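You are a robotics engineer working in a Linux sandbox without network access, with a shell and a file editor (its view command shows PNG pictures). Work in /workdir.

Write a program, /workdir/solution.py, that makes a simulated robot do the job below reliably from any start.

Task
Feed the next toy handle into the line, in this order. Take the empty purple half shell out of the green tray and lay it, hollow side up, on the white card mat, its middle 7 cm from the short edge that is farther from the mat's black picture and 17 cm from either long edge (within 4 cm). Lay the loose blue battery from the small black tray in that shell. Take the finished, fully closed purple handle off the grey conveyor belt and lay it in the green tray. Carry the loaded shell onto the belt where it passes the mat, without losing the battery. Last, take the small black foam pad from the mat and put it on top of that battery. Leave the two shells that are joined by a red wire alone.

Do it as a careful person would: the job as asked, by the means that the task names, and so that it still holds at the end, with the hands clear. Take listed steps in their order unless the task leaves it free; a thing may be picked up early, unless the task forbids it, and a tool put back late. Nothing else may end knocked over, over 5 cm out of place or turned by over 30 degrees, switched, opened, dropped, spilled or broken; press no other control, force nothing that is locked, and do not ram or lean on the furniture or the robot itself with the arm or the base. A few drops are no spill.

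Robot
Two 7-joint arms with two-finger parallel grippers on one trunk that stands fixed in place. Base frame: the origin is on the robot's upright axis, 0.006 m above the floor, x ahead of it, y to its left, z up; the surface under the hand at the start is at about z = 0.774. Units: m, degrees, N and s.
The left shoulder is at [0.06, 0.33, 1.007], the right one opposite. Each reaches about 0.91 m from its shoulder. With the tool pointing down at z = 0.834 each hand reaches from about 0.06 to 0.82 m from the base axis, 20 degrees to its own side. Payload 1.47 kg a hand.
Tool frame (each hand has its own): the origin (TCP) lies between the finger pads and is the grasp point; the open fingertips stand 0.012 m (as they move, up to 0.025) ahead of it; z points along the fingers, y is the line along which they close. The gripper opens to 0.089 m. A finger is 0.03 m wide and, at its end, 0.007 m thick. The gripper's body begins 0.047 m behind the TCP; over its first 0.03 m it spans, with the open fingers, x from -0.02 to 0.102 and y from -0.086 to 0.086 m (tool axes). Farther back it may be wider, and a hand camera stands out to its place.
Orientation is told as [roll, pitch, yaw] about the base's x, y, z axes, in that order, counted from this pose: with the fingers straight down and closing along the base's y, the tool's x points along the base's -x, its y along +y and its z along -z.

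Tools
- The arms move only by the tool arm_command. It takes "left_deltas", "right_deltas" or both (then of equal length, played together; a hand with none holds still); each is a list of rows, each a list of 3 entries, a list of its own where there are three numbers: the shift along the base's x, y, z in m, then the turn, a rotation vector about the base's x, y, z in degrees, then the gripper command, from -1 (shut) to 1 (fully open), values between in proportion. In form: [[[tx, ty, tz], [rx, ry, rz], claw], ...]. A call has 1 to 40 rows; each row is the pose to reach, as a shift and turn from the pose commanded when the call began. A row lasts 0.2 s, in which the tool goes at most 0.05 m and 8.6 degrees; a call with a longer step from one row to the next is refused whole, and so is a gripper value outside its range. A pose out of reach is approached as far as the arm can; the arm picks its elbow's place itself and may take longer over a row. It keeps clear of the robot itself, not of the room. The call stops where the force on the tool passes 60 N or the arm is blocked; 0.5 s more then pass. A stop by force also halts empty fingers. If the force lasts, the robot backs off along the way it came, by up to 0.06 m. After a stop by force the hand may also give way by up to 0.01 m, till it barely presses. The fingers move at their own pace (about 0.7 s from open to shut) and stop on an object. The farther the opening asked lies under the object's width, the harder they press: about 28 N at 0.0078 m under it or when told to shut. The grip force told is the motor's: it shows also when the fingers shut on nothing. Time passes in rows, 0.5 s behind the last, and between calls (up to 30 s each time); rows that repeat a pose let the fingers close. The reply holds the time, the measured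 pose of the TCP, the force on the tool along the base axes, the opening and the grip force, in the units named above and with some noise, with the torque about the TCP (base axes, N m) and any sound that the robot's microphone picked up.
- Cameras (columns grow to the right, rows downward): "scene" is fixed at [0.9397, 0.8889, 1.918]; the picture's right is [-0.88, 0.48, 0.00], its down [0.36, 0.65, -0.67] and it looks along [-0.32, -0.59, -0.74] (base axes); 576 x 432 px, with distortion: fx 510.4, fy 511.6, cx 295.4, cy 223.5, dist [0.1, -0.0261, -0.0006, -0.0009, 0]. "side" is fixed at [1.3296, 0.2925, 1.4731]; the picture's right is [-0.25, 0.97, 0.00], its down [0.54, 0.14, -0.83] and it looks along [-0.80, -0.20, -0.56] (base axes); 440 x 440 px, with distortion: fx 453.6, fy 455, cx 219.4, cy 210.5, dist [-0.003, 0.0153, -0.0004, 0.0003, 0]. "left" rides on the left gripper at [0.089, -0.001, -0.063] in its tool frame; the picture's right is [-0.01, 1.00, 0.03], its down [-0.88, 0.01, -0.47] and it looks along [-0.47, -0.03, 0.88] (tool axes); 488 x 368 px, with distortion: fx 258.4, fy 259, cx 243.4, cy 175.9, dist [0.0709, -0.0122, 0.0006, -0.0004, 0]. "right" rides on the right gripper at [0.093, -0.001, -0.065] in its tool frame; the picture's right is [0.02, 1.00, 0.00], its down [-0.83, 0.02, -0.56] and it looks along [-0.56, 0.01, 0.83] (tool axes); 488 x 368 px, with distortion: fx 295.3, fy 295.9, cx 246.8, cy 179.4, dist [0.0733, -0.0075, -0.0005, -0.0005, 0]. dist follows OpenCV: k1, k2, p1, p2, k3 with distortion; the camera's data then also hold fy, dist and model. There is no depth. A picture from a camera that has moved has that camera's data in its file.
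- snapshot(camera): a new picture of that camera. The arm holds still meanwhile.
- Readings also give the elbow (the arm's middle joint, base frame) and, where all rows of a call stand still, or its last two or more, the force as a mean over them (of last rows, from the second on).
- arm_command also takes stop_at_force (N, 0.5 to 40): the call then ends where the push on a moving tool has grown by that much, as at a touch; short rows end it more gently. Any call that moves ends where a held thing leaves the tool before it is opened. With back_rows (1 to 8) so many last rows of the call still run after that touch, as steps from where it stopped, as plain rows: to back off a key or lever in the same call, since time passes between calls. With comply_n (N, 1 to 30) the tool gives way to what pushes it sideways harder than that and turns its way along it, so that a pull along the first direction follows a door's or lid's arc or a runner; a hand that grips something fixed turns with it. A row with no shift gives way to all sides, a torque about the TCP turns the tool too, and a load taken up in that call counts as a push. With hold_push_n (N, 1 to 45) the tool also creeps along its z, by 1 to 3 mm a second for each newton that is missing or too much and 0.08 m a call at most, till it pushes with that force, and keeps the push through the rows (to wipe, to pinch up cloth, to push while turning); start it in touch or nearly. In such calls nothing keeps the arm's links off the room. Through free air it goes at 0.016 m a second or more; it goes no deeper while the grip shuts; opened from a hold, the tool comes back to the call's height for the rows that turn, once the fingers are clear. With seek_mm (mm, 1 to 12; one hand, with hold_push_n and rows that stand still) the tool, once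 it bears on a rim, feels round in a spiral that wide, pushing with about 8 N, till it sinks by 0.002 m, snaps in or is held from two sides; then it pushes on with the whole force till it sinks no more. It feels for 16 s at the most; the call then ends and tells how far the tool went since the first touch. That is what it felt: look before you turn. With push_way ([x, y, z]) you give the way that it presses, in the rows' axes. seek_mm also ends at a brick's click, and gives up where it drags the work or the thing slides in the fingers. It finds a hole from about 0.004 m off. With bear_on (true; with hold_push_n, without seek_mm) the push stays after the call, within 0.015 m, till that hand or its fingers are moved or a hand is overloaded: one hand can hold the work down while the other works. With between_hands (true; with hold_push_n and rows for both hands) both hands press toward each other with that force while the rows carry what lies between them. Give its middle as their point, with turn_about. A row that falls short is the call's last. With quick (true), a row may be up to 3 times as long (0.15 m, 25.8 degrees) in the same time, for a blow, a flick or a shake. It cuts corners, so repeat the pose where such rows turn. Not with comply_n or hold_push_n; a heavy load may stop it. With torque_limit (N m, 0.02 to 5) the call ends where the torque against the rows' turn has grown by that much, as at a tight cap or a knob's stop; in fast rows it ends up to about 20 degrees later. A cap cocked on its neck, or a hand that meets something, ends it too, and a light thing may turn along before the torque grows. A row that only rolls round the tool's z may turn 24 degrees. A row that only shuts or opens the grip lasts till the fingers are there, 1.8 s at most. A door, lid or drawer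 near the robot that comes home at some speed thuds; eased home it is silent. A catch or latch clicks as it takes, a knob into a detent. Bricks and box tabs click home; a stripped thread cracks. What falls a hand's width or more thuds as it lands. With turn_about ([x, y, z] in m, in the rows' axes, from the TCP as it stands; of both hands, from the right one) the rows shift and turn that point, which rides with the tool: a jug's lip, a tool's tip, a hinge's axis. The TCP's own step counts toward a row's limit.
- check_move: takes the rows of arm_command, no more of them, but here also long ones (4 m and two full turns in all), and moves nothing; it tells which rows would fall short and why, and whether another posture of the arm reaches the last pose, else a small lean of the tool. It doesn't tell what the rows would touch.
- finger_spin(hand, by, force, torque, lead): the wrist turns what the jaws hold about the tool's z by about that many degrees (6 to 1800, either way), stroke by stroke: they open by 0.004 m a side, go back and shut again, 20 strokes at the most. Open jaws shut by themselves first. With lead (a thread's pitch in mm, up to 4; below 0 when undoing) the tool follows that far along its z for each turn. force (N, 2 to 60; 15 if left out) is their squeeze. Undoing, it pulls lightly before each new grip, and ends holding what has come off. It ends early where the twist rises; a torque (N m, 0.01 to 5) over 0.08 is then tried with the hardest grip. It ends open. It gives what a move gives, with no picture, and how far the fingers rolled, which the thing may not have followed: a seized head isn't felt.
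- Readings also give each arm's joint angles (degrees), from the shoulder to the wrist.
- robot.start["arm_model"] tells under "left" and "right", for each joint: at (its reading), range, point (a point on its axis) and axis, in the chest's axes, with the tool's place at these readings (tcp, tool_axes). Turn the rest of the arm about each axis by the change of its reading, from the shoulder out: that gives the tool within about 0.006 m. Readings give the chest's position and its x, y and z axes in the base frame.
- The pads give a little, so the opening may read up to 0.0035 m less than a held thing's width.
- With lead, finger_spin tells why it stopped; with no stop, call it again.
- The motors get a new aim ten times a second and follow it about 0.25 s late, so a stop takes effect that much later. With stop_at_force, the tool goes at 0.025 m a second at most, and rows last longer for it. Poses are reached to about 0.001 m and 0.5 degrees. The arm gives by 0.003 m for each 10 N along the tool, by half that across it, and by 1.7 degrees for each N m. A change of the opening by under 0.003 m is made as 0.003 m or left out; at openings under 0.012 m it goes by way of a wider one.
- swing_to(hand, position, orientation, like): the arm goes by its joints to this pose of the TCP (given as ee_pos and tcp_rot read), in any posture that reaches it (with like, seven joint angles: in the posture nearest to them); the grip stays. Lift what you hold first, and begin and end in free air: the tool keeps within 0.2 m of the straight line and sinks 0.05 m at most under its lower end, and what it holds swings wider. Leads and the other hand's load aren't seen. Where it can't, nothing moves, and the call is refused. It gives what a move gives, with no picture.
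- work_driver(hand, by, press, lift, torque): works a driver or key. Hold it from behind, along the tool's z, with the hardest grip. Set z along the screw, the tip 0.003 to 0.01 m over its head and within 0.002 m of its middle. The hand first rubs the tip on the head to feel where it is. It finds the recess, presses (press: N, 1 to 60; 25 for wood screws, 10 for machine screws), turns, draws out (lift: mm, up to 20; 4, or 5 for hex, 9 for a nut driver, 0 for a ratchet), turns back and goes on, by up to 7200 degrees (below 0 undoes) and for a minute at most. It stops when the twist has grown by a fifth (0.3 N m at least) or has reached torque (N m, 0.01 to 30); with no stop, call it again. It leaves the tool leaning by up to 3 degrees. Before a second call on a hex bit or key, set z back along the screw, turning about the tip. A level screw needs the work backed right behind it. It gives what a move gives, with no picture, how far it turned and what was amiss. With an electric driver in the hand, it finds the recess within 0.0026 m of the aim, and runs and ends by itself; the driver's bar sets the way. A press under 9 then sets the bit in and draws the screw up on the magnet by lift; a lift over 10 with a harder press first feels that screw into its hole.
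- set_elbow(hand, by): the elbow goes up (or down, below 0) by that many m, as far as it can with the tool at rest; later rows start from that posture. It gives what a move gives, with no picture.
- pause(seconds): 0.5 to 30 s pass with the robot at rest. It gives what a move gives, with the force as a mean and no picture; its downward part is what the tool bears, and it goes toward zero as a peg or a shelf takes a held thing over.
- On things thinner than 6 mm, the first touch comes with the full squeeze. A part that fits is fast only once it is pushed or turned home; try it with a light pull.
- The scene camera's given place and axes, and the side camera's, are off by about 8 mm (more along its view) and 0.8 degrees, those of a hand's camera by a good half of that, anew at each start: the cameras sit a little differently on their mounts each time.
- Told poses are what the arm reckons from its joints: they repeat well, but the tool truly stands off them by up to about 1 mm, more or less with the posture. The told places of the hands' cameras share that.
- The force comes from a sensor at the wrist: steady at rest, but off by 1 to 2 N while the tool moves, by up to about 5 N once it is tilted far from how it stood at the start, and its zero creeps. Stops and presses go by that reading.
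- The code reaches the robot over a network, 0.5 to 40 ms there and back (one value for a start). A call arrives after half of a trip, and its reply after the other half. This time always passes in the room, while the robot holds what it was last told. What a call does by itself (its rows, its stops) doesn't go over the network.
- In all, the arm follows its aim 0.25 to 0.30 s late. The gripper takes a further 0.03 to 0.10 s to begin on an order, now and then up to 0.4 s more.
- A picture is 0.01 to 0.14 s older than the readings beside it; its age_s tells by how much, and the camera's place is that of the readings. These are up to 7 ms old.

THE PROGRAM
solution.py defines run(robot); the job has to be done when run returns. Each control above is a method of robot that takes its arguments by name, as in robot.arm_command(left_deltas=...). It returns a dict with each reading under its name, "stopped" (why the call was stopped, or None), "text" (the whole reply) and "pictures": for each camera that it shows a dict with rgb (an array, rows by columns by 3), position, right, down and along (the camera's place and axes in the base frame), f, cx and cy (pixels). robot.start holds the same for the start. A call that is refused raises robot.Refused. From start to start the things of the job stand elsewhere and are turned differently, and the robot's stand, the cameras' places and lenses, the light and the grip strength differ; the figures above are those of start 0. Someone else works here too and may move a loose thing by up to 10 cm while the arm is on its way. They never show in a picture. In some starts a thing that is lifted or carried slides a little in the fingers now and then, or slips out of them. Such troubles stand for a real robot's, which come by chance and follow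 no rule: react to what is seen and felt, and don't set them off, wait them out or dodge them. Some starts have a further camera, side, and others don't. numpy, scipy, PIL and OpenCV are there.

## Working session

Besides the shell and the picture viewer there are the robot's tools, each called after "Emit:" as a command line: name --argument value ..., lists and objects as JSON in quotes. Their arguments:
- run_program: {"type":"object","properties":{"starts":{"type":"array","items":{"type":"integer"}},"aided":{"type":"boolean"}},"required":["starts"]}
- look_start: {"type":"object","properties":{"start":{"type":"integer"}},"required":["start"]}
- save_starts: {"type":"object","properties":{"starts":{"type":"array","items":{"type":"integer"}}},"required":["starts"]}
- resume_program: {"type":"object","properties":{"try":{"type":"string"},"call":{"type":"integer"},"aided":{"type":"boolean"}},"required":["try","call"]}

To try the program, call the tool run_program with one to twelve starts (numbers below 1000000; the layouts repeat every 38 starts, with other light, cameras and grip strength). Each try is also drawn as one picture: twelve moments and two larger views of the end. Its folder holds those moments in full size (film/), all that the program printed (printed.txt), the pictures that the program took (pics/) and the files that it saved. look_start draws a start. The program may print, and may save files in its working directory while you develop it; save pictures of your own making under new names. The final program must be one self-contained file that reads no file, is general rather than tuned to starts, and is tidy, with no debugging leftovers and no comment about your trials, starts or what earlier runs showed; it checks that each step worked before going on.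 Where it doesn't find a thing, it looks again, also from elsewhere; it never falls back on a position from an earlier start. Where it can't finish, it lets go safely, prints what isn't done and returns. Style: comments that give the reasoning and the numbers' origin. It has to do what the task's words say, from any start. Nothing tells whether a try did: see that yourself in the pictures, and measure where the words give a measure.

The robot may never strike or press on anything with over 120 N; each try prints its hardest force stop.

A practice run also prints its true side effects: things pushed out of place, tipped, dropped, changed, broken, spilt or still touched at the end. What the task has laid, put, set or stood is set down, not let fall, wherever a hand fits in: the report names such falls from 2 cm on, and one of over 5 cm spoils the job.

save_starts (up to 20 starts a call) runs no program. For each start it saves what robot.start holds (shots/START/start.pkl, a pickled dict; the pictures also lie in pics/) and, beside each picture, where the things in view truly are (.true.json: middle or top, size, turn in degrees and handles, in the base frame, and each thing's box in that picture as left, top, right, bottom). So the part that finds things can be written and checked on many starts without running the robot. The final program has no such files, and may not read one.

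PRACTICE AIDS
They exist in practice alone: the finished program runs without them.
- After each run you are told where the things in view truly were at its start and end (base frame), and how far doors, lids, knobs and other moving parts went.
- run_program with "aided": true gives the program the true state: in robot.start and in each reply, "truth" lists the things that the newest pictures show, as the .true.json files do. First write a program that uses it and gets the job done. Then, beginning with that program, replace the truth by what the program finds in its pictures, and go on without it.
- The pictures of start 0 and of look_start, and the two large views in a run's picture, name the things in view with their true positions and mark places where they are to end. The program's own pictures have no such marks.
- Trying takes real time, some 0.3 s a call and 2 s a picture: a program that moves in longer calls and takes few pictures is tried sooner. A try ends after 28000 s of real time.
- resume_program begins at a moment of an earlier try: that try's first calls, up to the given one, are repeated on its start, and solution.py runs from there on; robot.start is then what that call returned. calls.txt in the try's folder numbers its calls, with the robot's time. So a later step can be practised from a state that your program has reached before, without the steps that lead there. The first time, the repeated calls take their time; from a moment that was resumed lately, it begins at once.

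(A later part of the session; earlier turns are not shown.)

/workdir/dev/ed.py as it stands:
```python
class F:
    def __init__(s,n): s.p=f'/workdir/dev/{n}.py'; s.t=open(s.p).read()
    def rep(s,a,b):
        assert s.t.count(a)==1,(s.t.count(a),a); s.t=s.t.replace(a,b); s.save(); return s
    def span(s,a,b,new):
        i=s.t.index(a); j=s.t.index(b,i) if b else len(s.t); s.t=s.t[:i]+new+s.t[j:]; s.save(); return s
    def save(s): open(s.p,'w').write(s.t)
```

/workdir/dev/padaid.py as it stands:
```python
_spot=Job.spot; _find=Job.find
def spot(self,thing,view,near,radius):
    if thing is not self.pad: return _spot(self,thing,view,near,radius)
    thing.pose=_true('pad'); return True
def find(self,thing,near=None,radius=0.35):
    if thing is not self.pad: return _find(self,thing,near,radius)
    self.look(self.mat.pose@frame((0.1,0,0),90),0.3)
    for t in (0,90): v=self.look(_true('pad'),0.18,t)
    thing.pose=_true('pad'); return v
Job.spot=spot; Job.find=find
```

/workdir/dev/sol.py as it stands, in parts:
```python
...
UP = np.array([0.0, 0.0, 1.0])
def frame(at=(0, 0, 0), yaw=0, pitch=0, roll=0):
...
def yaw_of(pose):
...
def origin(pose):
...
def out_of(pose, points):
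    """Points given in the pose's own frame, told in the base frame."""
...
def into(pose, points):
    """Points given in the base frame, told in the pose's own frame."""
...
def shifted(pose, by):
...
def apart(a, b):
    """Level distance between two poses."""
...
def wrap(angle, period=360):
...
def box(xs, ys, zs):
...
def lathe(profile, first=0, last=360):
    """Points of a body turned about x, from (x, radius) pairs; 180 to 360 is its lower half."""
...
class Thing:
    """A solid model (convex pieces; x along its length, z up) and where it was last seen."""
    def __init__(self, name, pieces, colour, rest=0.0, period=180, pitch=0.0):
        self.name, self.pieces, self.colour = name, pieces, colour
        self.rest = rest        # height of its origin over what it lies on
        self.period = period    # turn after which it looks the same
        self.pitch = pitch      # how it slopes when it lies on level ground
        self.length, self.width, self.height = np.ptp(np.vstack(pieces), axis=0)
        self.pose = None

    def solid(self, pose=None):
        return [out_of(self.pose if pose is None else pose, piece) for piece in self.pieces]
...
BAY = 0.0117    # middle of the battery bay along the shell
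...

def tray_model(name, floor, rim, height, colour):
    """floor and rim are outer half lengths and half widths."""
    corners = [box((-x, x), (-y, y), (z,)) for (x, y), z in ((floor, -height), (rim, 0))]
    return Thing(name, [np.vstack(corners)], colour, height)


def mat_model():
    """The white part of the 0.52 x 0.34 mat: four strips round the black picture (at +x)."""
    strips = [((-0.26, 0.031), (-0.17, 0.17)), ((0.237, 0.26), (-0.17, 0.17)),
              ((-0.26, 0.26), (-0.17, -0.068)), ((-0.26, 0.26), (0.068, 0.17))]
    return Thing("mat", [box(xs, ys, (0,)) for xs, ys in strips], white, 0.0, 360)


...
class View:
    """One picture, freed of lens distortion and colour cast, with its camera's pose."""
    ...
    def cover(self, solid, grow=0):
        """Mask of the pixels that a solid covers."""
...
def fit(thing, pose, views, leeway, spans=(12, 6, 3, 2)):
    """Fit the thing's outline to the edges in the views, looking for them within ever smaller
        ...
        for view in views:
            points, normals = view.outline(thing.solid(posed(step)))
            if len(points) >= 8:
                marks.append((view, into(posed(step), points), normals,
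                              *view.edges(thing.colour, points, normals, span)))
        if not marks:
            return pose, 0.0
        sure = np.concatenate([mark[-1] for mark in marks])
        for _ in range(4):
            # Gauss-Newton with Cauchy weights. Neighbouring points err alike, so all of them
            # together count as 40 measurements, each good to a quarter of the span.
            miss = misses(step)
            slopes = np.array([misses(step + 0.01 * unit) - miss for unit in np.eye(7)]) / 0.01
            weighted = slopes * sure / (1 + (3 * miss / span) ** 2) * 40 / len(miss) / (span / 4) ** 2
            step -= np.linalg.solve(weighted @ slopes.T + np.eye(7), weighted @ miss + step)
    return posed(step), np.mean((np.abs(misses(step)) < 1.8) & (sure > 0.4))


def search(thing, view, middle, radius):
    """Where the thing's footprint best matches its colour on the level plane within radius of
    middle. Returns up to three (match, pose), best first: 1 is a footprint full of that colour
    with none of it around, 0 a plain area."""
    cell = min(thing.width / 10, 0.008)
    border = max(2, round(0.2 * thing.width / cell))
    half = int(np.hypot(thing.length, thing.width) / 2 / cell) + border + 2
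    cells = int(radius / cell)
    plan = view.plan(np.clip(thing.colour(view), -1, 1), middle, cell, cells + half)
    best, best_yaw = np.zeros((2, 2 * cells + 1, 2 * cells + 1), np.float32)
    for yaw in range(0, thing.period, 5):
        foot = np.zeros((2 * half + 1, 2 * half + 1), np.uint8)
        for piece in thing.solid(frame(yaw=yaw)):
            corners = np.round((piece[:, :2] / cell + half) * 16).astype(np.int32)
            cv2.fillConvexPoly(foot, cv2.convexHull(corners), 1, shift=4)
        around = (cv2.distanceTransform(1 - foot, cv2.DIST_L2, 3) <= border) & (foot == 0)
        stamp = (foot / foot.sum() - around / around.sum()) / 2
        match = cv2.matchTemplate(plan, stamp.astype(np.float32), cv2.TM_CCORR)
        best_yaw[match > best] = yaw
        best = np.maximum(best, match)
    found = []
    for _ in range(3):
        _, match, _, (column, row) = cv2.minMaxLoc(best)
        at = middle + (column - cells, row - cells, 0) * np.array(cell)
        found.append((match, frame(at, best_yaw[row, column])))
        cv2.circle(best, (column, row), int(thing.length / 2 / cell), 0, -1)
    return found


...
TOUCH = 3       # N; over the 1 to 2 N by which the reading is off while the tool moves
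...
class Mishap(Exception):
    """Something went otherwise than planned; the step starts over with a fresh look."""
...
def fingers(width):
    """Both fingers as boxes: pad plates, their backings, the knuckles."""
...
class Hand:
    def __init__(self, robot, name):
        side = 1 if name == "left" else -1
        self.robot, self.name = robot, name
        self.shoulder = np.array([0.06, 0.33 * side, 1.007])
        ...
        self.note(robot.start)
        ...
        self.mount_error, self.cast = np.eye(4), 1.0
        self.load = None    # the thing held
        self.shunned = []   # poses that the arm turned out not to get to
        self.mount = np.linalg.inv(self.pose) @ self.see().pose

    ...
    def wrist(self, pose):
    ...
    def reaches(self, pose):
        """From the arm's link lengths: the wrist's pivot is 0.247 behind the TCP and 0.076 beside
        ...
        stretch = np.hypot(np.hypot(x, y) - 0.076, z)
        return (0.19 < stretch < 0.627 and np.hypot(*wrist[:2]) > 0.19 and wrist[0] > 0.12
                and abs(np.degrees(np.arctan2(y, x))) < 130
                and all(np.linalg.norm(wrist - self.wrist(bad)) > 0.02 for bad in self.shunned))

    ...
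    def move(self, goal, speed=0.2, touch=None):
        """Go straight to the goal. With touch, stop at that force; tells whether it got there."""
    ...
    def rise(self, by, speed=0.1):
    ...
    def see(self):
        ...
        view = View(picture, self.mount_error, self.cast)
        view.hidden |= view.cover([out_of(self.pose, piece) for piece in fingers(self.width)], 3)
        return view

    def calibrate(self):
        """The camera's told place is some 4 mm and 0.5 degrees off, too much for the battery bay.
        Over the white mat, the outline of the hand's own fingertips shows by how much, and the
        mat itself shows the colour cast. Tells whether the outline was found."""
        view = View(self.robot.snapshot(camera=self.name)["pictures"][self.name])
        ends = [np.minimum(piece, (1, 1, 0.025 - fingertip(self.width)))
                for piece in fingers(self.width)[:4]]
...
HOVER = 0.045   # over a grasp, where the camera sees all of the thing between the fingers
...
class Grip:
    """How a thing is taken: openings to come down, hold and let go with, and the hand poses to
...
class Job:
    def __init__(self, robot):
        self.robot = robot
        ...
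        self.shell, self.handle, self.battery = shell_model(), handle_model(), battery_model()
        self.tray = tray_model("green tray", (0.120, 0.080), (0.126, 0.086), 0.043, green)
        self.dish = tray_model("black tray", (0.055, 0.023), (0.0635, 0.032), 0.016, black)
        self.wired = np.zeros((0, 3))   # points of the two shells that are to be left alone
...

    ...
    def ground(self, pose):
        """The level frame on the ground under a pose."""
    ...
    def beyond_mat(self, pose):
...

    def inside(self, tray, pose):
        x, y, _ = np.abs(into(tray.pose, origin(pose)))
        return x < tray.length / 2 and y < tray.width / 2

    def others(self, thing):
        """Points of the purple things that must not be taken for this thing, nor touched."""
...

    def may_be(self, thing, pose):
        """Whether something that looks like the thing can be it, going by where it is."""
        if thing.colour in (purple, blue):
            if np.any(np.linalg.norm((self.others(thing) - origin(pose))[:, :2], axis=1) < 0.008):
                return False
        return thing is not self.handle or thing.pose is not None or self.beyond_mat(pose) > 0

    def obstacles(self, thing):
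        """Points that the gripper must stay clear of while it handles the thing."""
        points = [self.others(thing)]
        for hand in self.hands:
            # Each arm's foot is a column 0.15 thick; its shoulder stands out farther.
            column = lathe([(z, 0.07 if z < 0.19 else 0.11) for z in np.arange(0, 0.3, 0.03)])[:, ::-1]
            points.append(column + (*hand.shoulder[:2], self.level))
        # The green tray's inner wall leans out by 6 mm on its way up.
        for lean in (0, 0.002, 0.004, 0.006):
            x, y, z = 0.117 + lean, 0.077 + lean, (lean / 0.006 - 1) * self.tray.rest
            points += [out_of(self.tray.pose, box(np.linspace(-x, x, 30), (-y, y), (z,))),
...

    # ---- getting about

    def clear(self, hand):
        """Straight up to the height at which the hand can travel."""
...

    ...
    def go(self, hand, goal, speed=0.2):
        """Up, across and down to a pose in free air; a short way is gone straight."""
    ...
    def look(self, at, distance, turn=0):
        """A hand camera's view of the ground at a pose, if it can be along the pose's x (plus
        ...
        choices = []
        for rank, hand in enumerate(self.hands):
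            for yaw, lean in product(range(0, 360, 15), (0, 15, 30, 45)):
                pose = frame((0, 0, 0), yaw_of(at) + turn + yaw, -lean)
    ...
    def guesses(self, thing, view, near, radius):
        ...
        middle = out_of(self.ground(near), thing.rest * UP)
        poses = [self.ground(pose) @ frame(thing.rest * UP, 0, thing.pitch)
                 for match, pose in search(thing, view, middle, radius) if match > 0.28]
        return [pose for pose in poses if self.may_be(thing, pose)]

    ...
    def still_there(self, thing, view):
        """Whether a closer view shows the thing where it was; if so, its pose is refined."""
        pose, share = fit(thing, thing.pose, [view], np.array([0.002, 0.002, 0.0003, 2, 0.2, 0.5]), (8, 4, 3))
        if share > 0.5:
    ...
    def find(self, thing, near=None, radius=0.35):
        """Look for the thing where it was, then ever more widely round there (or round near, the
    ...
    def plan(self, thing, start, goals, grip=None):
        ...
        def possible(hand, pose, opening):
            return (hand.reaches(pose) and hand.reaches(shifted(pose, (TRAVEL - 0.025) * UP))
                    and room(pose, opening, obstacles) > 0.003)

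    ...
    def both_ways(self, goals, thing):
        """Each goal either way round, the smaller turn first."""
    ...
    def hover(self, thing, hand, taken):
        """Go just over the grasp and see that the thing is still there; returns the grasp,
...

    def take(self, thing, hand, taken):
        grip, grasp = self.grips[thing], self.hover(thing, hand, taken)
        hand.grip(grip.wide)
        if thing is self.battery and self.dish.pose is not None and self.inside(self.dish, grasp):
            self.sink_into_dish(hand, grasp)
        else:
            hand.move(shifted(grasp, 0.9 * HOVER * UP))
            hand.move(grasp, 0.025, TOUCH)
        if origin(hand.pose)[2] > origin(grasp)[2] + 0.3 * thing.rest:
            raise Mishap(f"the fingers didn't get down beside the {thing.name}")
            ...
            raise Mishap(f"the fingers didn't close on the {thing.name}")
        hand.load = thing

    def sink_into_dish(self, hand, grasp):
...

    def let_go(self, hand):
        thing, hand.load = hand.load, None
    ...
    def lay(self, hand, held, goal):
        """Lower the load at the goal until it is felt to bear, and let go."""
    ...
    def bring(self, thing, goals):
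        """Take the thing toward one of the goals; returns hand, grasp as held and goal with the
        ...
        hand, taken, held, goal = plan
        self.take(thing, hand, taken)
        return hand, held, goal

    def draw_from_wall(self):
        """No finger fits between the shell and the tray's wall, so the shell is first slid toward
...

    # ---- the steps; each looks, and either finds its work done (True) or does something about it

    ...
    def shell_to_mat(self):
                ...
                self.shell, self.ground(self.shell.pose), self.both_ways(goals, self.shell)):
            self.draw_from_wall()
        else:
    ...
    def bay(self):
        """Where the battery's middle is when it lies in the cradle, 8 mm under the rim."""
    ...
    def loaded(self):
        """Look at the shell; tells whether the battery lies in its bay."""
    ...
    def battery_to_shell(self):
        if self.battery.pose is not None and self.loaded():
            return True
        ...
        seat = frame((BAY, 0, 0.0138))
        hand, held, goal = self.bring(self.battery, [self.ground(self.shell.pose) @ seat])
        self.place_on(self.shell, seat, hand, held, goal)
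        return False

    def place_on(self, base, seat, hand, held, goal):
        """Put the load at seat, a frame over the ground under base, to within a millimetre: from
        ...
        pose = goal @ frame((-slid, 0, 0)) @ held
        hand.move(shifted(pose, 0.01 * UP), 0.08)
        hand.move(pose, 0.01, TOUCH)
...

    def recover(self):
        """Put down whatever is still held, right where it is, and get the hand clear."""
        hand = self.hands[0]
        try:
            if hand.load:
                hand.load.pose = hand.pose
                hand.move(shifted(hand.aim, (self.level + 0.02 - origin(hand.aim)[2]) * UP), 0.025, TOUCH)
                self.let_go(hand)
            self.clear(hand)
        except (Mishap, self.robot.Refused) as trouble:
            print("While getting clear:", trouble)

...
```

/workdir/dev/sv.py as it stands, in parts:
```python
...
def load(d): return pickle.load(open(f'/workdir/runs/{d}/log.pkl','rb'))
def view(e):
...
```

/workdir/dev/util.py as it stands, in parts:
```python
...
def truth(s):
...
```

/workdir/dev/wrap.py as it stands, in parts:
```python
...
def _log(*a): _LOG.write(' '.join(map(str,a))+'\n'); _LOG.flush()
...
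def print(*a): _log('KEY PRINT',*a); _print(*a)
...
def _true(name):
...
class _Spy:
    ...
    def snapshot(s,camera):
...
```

```bash
cd /workdir/dev; cat > /tmp/e.py <<'EOF'
from ed import F
F('p1').span('def tray_model','\n\ndef mat_model','''def tray_model(name, floor, rim, height, colour):
    """floor and rim are inner half lengths and half widths; the rim is 3 mm wide."""
    floor, rim = np.r_[floor, -height], np.r_[rim, 0]
    corners = [box((-x, x), (-y, y), (z,)) for x, y, z in (floor, rim + (0.003, 0.003, 0))]
    tray = Thing(name, [np.vstack(corners)], colour, height)
    side = np.linspace(-1, 1, 40)
    ring = np.vstack([box(side, (-1, 1), (1,)), box((-1, 1), side, (1,))])
    tray.walls = np.vstack([ring * corner for corner in np.linspace(floor, rim, 5)])
    return tray
''').rep('''        self.pose = None

''','''        self.walls = None       # of a tray: points on the inside of its walls
        self.pose = None

''').rep("plan = view.plan(np.clip(thing.colour(view), -1, 1), middle, cell, cells + half)","plan = view.plan(np.clip(thing.colour(view) + 1, 0, 2) / 2, middle, cell, cells + half)")\
.rep("stamp = (foot / foot.sum() - around / around.sum()) / 2","stamp = foot / foot.sum() - around / around.sum()")
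F('p2').rep('''        self.load = None    # the thing held
''','''        self.load = None    # the thing held
        self.sits = None    # its pose in the hand's frame
''').rep('''        return (0.19 < stretch < 0.627 and np.hypot(*wrist[:2]) > 0.19 and wrist[0] > 0.12
                and abs(''','''        return (0.19 < stretch < 0.627 and np.hypot(*wrist[:2]) > 0.19 and wrist[0] > 0.12
                and origin(pose)[0] > 0.2 and abs(''').rep('''for piece in fingers(self.width)], 3)
''','''for piece in fingers(self.width)], 3)
        if self.load:
            # A load may slide along the pads; every picture tells where it sits now.
            pose, share = fit(self.load, self.pose @ self.sits, [view],
                              np.array([0.004, 0.0003, 0.0003, 0.3, 1, 0.1]), (24, 12, 6, 3, 2))
            if share > 0.6 and self.load.name == "battery":
                self.sits = np.linalg.inv(self.pose) @ pose
            view.hidden |= view.cover([np.vstack(self.load.solid(self.pose @ self.sits))], 8)
''')
p=F('p3')
p.rep('(0.120, 0.080), (0.126, 0.086)','(0.117, 0.077), (0.123, 0.083)').rep('(0.055, 0.023), (0.0635, 0.032)','(0.055, 0.0235), (0.0605, 0.029)')
p.span('    def may_be','    # ---- getting about','''    def may_be(self, thing, pose):
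        """Whether something that looks like the thing can be it, going by where it is."""
        spine = out_of(pose, box(np.linspace(-0.4, 0.4, 9) * thing.length, (0,), (0,)))
        gaps = np.linalg.norm((spine[:, None] - self.others(thing))[..., :2], axis=2)
        if thing.colour in (purple, blue) and np.mean((gaps < 0.007).any(axis=1)) > 0.4:
            return False
        return thing is not self.handle or thing.pose is not None or self.beyond_mat(pose) > 0

    def obstacles(self, thing):
        """Points that the gripper must stay clear of while it handles the thing."""
        # Each arm's foot is a column 0.14 thick; its shoulder stands out farther.
        column = lathe([(z, 0.07 if z < 0.19 else 0.11) for z in np.arange(0, 0.3, 0.03)])[:, ::-1]
        feet = [column + (*hand.shoulder[:2], self.level) for hand in self.hands]
        walls = [out_of(tray.pose, tray.walls) for tray in (self.tray, self.dish) if tray.pose is not None]
        return np.vstack([self.others(thing)] + feet + walls)

''')
p.rep('''    def inside(self, tray, pose):
''','''    def inside(self, tray, pose):
        if tray.pose is None:
            return False
''')
p.rep("        for rank, hand in enumerate(self.hands):\n","        for rank, hand in enumerate(self.hands[:1] if self.hands[0].load else self.hands):\n")
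p.span('        poses = [self.ground(pose) @ frame(thing.rest','        return [pose for pose in poses','''        found = search(thing, view, middle, radius)
        if thing.pose is not None:  # of two alike, the one nearer to where it was
            found.sort(key=lambda one: 3 * apart(one[1], near) - one[0])
        poses = [self.ground(pose) @ frame(thing.rest * UP, 0, thing.pitch)
                 for match, pose in found if match > 0.28]
''')
p.rep("np.array([0.002, 0.002, 0.0003, 2, 0.2, 0.5]), (8, 4, 3)","np.array([0.0004, 0.002, 0.0003, 2, 0.2, 0.5]), (8, 4, 3)")
p.rep("obstacles) > 0.003)","obstacles) > 0.002)")
p.span('        if thing is self.battery and self.dish.pose','        if origin(hand.pose)[2] > origin(grasp)','''        hand.move(shifted(grasp, 0.9 * HOVER * UP))
        hand.move(grasp, 0.025, TOUCH)
''')
p.span('        hand.load = thing\n','    def let_go','''        hand.load, hand.sits = thing, np.linalg.inv(held) @ frame(thing.rest * UP, 0, thing.pitch)

''').rep("def take(self, thing, hand, taken):","def take(self, thing, hand, taken, held):").rep("self.take(thing, hand, taken)","self.take(thing, hand, taken, held)")
p.span('    def draw_from_wall(','    # ---- the steps','''    def draw_shell_in(self):
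        """No finger fits between the shell and the tray's wall, so the shell is first slid toward
        the tray's middle. If merely pushed it rolls, so its free wall is pinched, 4 mm deep. The
        fingers lean, so that only a corner dips in between the two ribs of the battery bay."""
        start = self.ground(self.shell.pose)
        grip = Grip(0.002, 0.010, 0, 0.010, (0,), (15, -15, 20, 25, 30), height=0.0133)
        off = into(start, origin(self.tray.pose))[1]
        wall = frame((BAY, 0.0164 * np.sign(off), 0))
        ways = [frame((0, part * off, 0)) for part in (0.9, 0.7, 0.5)]
        plan = self.plan(self.shell, start @ wall, [start @ wall @ way for way in ways], grip)
        if not plan:
            raise Mishap("no hand can get at the shell")
        hand, taken, _, goal = plan
        pose = self.hover(self.shell, hand, wall @ taken)
        hand.grip(grip.wide)
        hand.move(shifted(pose, 0.012 * UP), 0.025, TOUCH)
        hand.move(pose, 0.01, TOUCH)
        if origin(hand.pose)[2] > origin(pose)[2] + 0.002:
            raise Mishap("the fingers didn't get into the shell")
        hand.grip(grip.hold)
        hand.move(shifted(hand.aim, origin(goal) - origin(start @ wall) + 0.001 * UP), 0.025, 2 * TOUCH)
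        self.shell.pose = goal @ np.linalg.inv(wall)
        hand.grip(grip.loose)
        hand.rise(0.03, 0.04)

    def draw_battery_in(self):
        """The black tray's floor is hardly wider than the opened fingers, so the battery is first
        brought onto its middle line: under the shut fingertips, which grip better than the floor."""
        start = self.ground(self.battery.pose)
        along = np.clip(into(self.dish.pose, origin(start))[0], -0.02, 0.02)
        middle = self.ground(self.dish.pose @ frame((along, 0, 0)))
        plan = self.plan(self.battery, start, self.both_ways([middle], self.battery)[:1],
                         Grip(0, 0, 0, 0, leans=(0,), height=self.battery.width + 0.006))
        if not plan:
            raise Mishap("no hand can get at the battery")
        hand, taken, _, goal = plan
        pose = self.hover(self.battery, hand, taken)
        hand.grip(0)
        if not hand.move(pose, 0.025, TOUCH) or hand.move(shifted(pose, -0.01 * UP), 0.006, TOUCH):
            raise Mishap("the fingertips didn't come to rest on the battery")
        # 0.7 mm deeper than the touch presses with about 3 N.
        goal = shifted(goal @ taken, (origin(hand.aim) - origin(pose) - 0.0007) * UP)
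        hand.rise(-0.0007)
        hand.move(goal, 0.01, 2 * TOUCH)
        self.battery.pose = middle
        hand.rise(0.02, 0.04)

''').rep("self.draw_from_wall()","self.draw_shell_in()")
p.rep('''        hand, held, goal = self.bring(self.battery, [self.ground(self.shell.pose) @ seat])
        self.place_on(self.shell, seat, hand, held, goal)
        return False
''','''        goals = [self.ground(self.shell.pose) @ seat]
        if self.inside(self.dish, self.battery.pose) and not self.plan(
                self.battery, self.ground(self.battery.pose), self.both_ways(goals, self.battery)):
            self.draw_battery_in()
        else:
            self.place_on(self.shell, seat, *self.bring(self.battery, goals))
        return False
''').rep("        if self.battery.pose is not None and self.loaded():","        if self.battery.pose is not None and not self.inside(self.dish, self.battery.pose) and self.loaded():")
p.span('''        for _ in range(4):
            self.go(hand, shifted(goal @ held, 0.04''','        hand.move(shifted(pose, 0.01 * UP), 0.08)','''        for _ in range(4):
            self.go(hand, shifted(goal @ held, 0.04 * UP), 0.15)
            there = self.still_there(base, hand.see())
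            if not there:
                self.find(base)
            ways = [self.ground(base.pose) @ seat @ frame(yaw=yaw) for yaw in (0, 180)]
            ways = [way for way in ways if hand.reaches(way @ held)] or ways
            goal = min(ways, key=lambda way: abs(wrap(yaw_of(way) - yaw_of(goal))))
            if there:
                break
        pose = goal @ frame((-origin(held @ hand.sits)[0], 0, 0)) @ held
''')
p.span('    def recover(self)','        except (Mishap, self.robot.Refused) as trouble:\n            print("While','''    def recover(self):
        """Put whatever is still held back where it was, and get the hand clear."""
        hand = self.hands[0]
        try:
            if hand.load:
                thing = hand.load
                self.lay(hand, frame(thing.rest * UP, 0, thing.pitch) @ np.linalg.inv(hand.sits), self.ground(thing.pose))
            self.clear(hand)
''')
EOF
python3 - < /tmp/e.py; cd ..; dev/mk wrap padaid; sed -i 's/draw_from_wall/draw_shell_in/' tmp/t4.py; python3 tmp/t4.py | cut -d'|' -f1 | paste - - - - - - ; cat > tmp/t6.py <<'EOF'
import sys; sys.path.insert(0,'dev')
from util import *
from sol import *
o=[]
for s in range(38):
    T=truth(s); f=search(mat_model(),View(start(s)['pictures']['scene']),np.array([.5,0,.774]),.6)
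    M=frame(T['card mat_top']['top'],T['card mat_top']['yaw']%180)
    o.append('%d: %.2f/%.2f e%d %d'%(s,f[0][0],f[1][0],apart(f[0][1],M)*1e3,wrap(yaw_of(f[0][1])-yaw_of(M))))
print(*o,sep=' | ')
EOF
python3 tmp/t6.py
```

```text
1000 dev/sol.py
0 drag r 10 -14 	1 drag r -10 14 	2 drag r 3 14 	3 drag r 14 14 	4 drag r 6 -14 	5 drag l -4 14 
6 drag r -15 14 	7 drag r -6 14 	8 drag r -5 15 	9 drag r -4 14 	10 drag r -3 14 	11 drag r 7 14 
12 drag r -3 14 	13 drag l 8 14 	14 drag r 11 14 	15 drag r 3 14 	16 drag r 12 -14 	17 drag r -1 -15 
18 drag r -1 14 	19 drag l 1 14 	20 drag r 2 -14 	21 drag r 3 14 	22 drag l -98 14 	23 drag r -12 14 
24 drag l -1 14 	25 drag r 2 14 	26 drag l -104 14 	27 drag l -8 14 	28 drag r -5 -15 	29 drag r 13 14 
30 drag l 7 14 	31 drag r -3 14 	32 drag r 0 14 	33 drag r -2 -14 	34 drag r -1 14 	35 drag r 8 -15 
36 drag l 5 15 	37 drag l 2 14 				
0: 0.67/0.48 e10 -2 | 1: 0.64/0.33 e33 2 | 2: 0.72/0.46 e13 1 | 3: 0.66/0.47 e1 0 | 4: 0.65/0.47 e21 3 | 5: 0.63/0.53 e10 2 | 6: 0.64/0.37 e13 -1 | 7: 0.69/0.46 e4 1 | 8: 0.68/0.38 e39 0 | 9: 0.71/0.46 e15 0 | 10: 0.67/0.44 e13 -2 | 11: 0.64/0.34 e22 -2 | 12: 0.59/0.53 e17 -1 | 13: 0.66/0.36 e24 0 | 14: 0.67/0.44 e22 -2 | 15: 0.65/0.45 e35 2 | 16: 0.65/0.57 e21 -3 | 17: 0.66/0.44 e22 0 | 18: 0.63/0.54 e3 -1 | 19: 0.66/0.51 e21 -2 | 20: 0.67/0.47 e7 0 | 21: 0.64/0.53 e25 2 | 22: 0.65/0.49 e6 -3 | 23: 0.66/0.43 e12 -3 | 24: 0.63/0.50 e33 -1 | 25: 0.62/0.41 e19 2 | 26: 0.62/0.51 e22 -1 | 27: 0.68/0.40 e9 2 | 28: 0.65/0.56 e27 0 | 29: 0.69/0.44 e23 1 | 30: 0.52/0.46 e13 3 | 31: 0.65/0.52 e15 -3 | 32: 0.63/0.38 e20 -1 | 33: 0.63/0.52 e42 0 | 34: 0.63/0.52 e38 2 | 35: 0.69/0.44 e7 -1 | 36: 0.68/0.49 e7 -1 | 37: 0.61/0.36 e9 2
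```

Emit:
run_program --starts '[2,26]' --aided true

```text
start 2: the program ran to its end; ended at 263 s after 175 calls; force stops 0; side effects: none; picture: runs/016_start2/film.png
truly, at the start (base frame, m): spare back shell middle [0.422, -0.211, 0.795], turned -87.0 degrees; card mat top [0.382, 0.271, 0.787], turned -86.0 degrees; spare battery middle [0.409, -0.038, 0.794], turned -117.0 degrees; finished handle number eleven middle [0.723, 0.138, 0.801], turned -46.0 degrees; shell tray top [0.411, -0.271, 0.787], turned -87.0 degrees; conveyor belt top [0.709, 0.237, 0.784], turned -88.0 degrees; foam pad middle [0.422, 0.365, 0.792]; wire tool rest middle [0.449, -0.123, 0.812], turned -83.0 degrees; toy handle number one power button middle [0.412, 0.199, 0.81], slid to -0.0 (shut 0.0, open 0.001); toy handle number one mode button middle [0.397, 0.197, 0.809], slid to -0.0 (shut 0.0, open 0.001); toy handle number one plus button middle [0.384, 0.195, 0.808], slid to -0.0 (shut 0.0, open 0.001); toy handle number one minus button middle [0.37, 0.194, 0.808], slid to -0.0 (shut 0.0, open 0.001); front shell middle [0.39, 0.196, 0.798], turned -83.0 degrees; battery middle [0.403, 0.243, 0.798], turned -79.0 degrees; small parts tray middle [0.426, -0.042, 0.794], turned -84.0 degrees; toy handle number one middle [0.391, 0.24, 0.794], turned -79.0 degrees
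truly, at the end (base frame, m): spare back shell middle [0.706, 0.242, 0.792], turned 4.0 degrees; card mat top [0.382, 0.271, 0.787], turned -86.0 degrees; spare battery middle [0.705, 0.252, 0.793], turned 4.0 degrees; finished handle number eleven middle [0.416, -0.271, 0.804], turned -87.0 degrees; shell tray top [0.411, -0.271, 0.787], turned -87.0 degrees; conveyor belt top [0.709, 0.237, 0.784], turned -88.0 degrees; foam pad middle [0.422, 0.365, 0.792]; crumpled wad of tape middle [0.243, 0.537, 0.838], turned -16.0 degrees; main switch middle [0.443, -0.623, 0.858], turned to 45.0 degrees (shut -45.0, open 45.0); direction switch middle [0.441, -0.573, 0.858], turned to -30.0 degrees (shut -30.0, open 30.0); round parts dish middle [0.368, 0.785, 0.843], turned -88.0 degrees; foam tray middle [0.376, 0.663, 0.811], turned -85.0 degrees; speed dial middle [0.439, -0.524, 0.858], turned to 0.0 degrees (shut -90.0, open 90.0); emergency stop knob middle [0.494, -0.617, 0.868], slid to 0.0 (shut 0.0, open 0.008); flat strip of tape middle [0.246, 0.509, 0.787], turned -103.0 degrees; stop button middle [0.437, -0.469, 0.853], slid to -0.0 (shut 0.0, open 0.004)
truly, parts that move: toy handle number one power button slides from 0 (shut) to 1 (open) mm: -0 at the start, -0 to -0 on the way, -0 at the end; toy handle number one mode button slides from 0 (shut) to 1 (open) mm: -0 at the start, -0 to -0 on the way, -0 at the end; toy handle number one plus button slides from 0 (shut) to 1 (open) mm: -0 at the start, -0 to -0 on the way, -0 at the end; toy handle number one minus button slides from 0 (shut) to 1 (open) mm: -0 at the start, -0 to -0 on the way, -0 at the end; start button slides from 0 (shut) to 4 (open) mm: -0 at the start, -0 to -0 on the way, -0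 at the end; stop button slides from 0 (shut) to 4 (open) mm: -0 at the start, -0 to -0 on the way, -0 at the end; main switch turns from -45 (shut) to 45 (open) degrees: 45 at the start, 45 to 45 on the way, 45 at the end; direction switch turns from -30 (shut) to 30 (open) degrees: -30 at the start, -30 to -30 on the way, -30 at the end
Trying again: the pad was moved
All steps are done.

start 26: the program ran to its end; ended at 262 s after 172 calls; force stops 0; side effects: none; picture: runs/016_start26/film.png
truly, at the start (base frame, m): spare back shell middle [0.246, -0.314, 0.782], turned -14.0 degrees; card mat top [0.46, 0.245, 0.774], turned -94.0 degrees; spare battery middle [0.426, -0.058, 0.781], turned 91.0 degrees; finished handle number eleven middle [0.807, 0.067, 0.788], turned -75.0 degrees; shell tray top [0.299, -0.342, 0.774], turned -14.0 degrees; conveyor belt top [0.78, 0.168, 0.771], turned -96.0 degrees; foam pad middle [0.513, 0.334, 0.779]; toy handle number one plus button middle [0.451, 0.171, 0.795], slid to -0.0 (shut 0.0, open 0.001); toy handle number one minus button middle [0.438, 0.171, 0.795], slid to -0.0 (shut 0.0, open 0.001); toy handle number one mode button middle [0.465, 0.17, 0.796], slid to -0.0 (shut 0.0, open 0.001); toy handle number one power button middle [0.48, 0.17, 0.797], slid to -0.0 (shut 0.0, open 0.001); front shell middle [0.458, 0.17, 0.785], turned -91.0 degrees; battery lead middle [0.436, 0.193, 0.784]; battery middle [0.477, 0.215, 0.785], turned -87.0 degrees; toy handle number one middle [0.465, 0.214, 0.781], turned -87.0 degrees; wire tool rest middle [0.463, -0.156, 0.799], turned -95.0 degrees
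truly, at the end (base frame, m): spare back shell middle [0.731, 0.23, 0.779], turned 176.0 degrees; card mat top [0.46, 0.245, 0.774], turned -94.0 degrees; spare battery middle [0.73, 0.22, 0.78], turned 176.0 degrees; finished handle number eleven middle [0.299, -0.347, 0.791], turned 166.0 degrees; shell tray top [0.299, -0.342, 0.774], turned -14.0 degrees; conveyor belt top [0.78, 0.168, 0.771], turned -96.0 degrees; foam pad middle [0.513, 0.334, 0.779]; main switch middle [0.401, -0.649, 0.845], turned to 45.0 degrees (shut -45.0, open 45.0); direction switch middle [0.406, -0.599, 0.845], turned to -30.0 degrees (shut -30.0, open 30.0); emergency stop knob middle [0.452, -0.649, 0.855], slid to 0.0 (shut 0.0, open 0.008); speed dial middle [0.411, -0.549, 0.845], turned to 0.0 degrees (shut -90.0, open 90.0); crumpled wad of tape middle [0.358, 0.528, 0.825], turned -24.0 degrees; stop button middle [0.416, -0.495, 0.84], slid to -0.0 (shut 0.0, open 0.004); reset button middle [0.463, -0.534, 0.84], slid to -0.0 (shut 0.0, open 0.004); start button middle [0.42, -0.455, 0.84], slid to -0.0 (shut 0.0, open 0.004); flat strip of tape middle [0.357, 0.5, 0.774], turned -111.0 degrees
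truly, parts that move: toy handle number one plus button slides from 0 (shut) to 1 (open) mm: -0 at the start, -0 to -0 on the way, -0 at the end; toy handle number one minus button slides from 0 (shut) to 1 (open) mm: -0 at the start, -0 to -0 on the way, -0 at the end; toy handle number one mode button slides from 0 (shut) to 1 (open) mm: -0 at the start, -0 to -0 on the way, -0 at the end; toy handle number one power button slides from 0 (shut) to 1 (open) mm: -0 at the start, -0 to -0 on the way, -0 at the end; start button slides from 0 (shut) to 4 (open) mm: -0 at the start, -0 to -0 on the way, -0 at the end; stop button slides from 0 (shut) to 4 (open) mm: -0 at the start, -0 to -0 on the way, -0 at the end; reset button slides from 0 (shut) to 4 (open) mm: -0 at the start, -0 to -0 on the way, -0 at the end; speed dial turns from -90 (shut) to 90 (open) degrees: 0 at the start, 0 to 0 on the way, 0 at the end
Trying again: the pad was moved
All steps are done.
```

```bash
cd /workdir; dev/key
```

```text
== 016_start2: survey:T@62 shell_to_:T@109 battery_t:T@153 handle_to:T@190 shell_to_:T@235 pad_to_ba:T@256 <lambda>:T@263 
232:KEY PRINT Trying again: the pad was moved
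== 016_start26: survey:T@63 shell_to_:T@122 battery_t:T@163 handle_to:T@190 shell_to_:T@235 pad_to_ba:T@256 <lambda>:T@262 
231:KEY PRINT Trying again: the pad was moved
```

```bash
cd /workdir; cat >> dev/padaid.py <<'EOF'
_still=Job.still_there
def still_there(self,thing,view):
    if thing is not self.pad: return _still(self,thing,view)
    return apart(_true('pad'),thing.pose)<0.005
Job.still_there=still_there
def pad_to_battery(self):
    if self.pad.pose is not None and apart(self.pad.pose,self.shell.pose)<0.03:
        self.find(self.shell); self.look(self.bay(),0.17); self.look(self.bay(),0.17,90)
        if apart(_true('pad'),_true('battery'))<0.02: return True
    self.find(self.pad, self.mat.pose, 0.3)
    seat = frame((BAY, 0, 0.0168))
    self.place_on(self.shell, seat, *self.bring(self.pad, [self.ground(self.shell.pose) @ seat]))
Job.pad_to_battery=pad_to_battery
EOF
cat > /tmp/e.py <<'EOF'
from ed import F
F('wrap').rep('''    try: _run(_Spy(robot))
''','''    try: s=_Spy(robot); _T0.update(_T); _run(s); _judge(s)
''').rep('''_run=run
''','''_T0={}
def _judge(s):
    if not _T: return
    s.snapshot('scene'); S,B,P,H,G=map(_true,('shell','battery','pad','handle','green tray')); belt=_T['conveyor belt_top']
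    r=lambda a:np.round(a*1e3).astype(int)
    _log('KEY END shell',r(into(frame(belt['top'],belt['yaw']),origin(S))),_T['spare back shell']['tilt'],'bat',r(into(S,origin(B))),'pad',P is not None and r(into(S,origin(P))),'handle',r(into(G,origin(H))))
_run=run
''')
EOF
(cd dev; python3 - < /tmp/e.py); dev/mk wrap padaid
```

```text
1000 dev/sol.py
```

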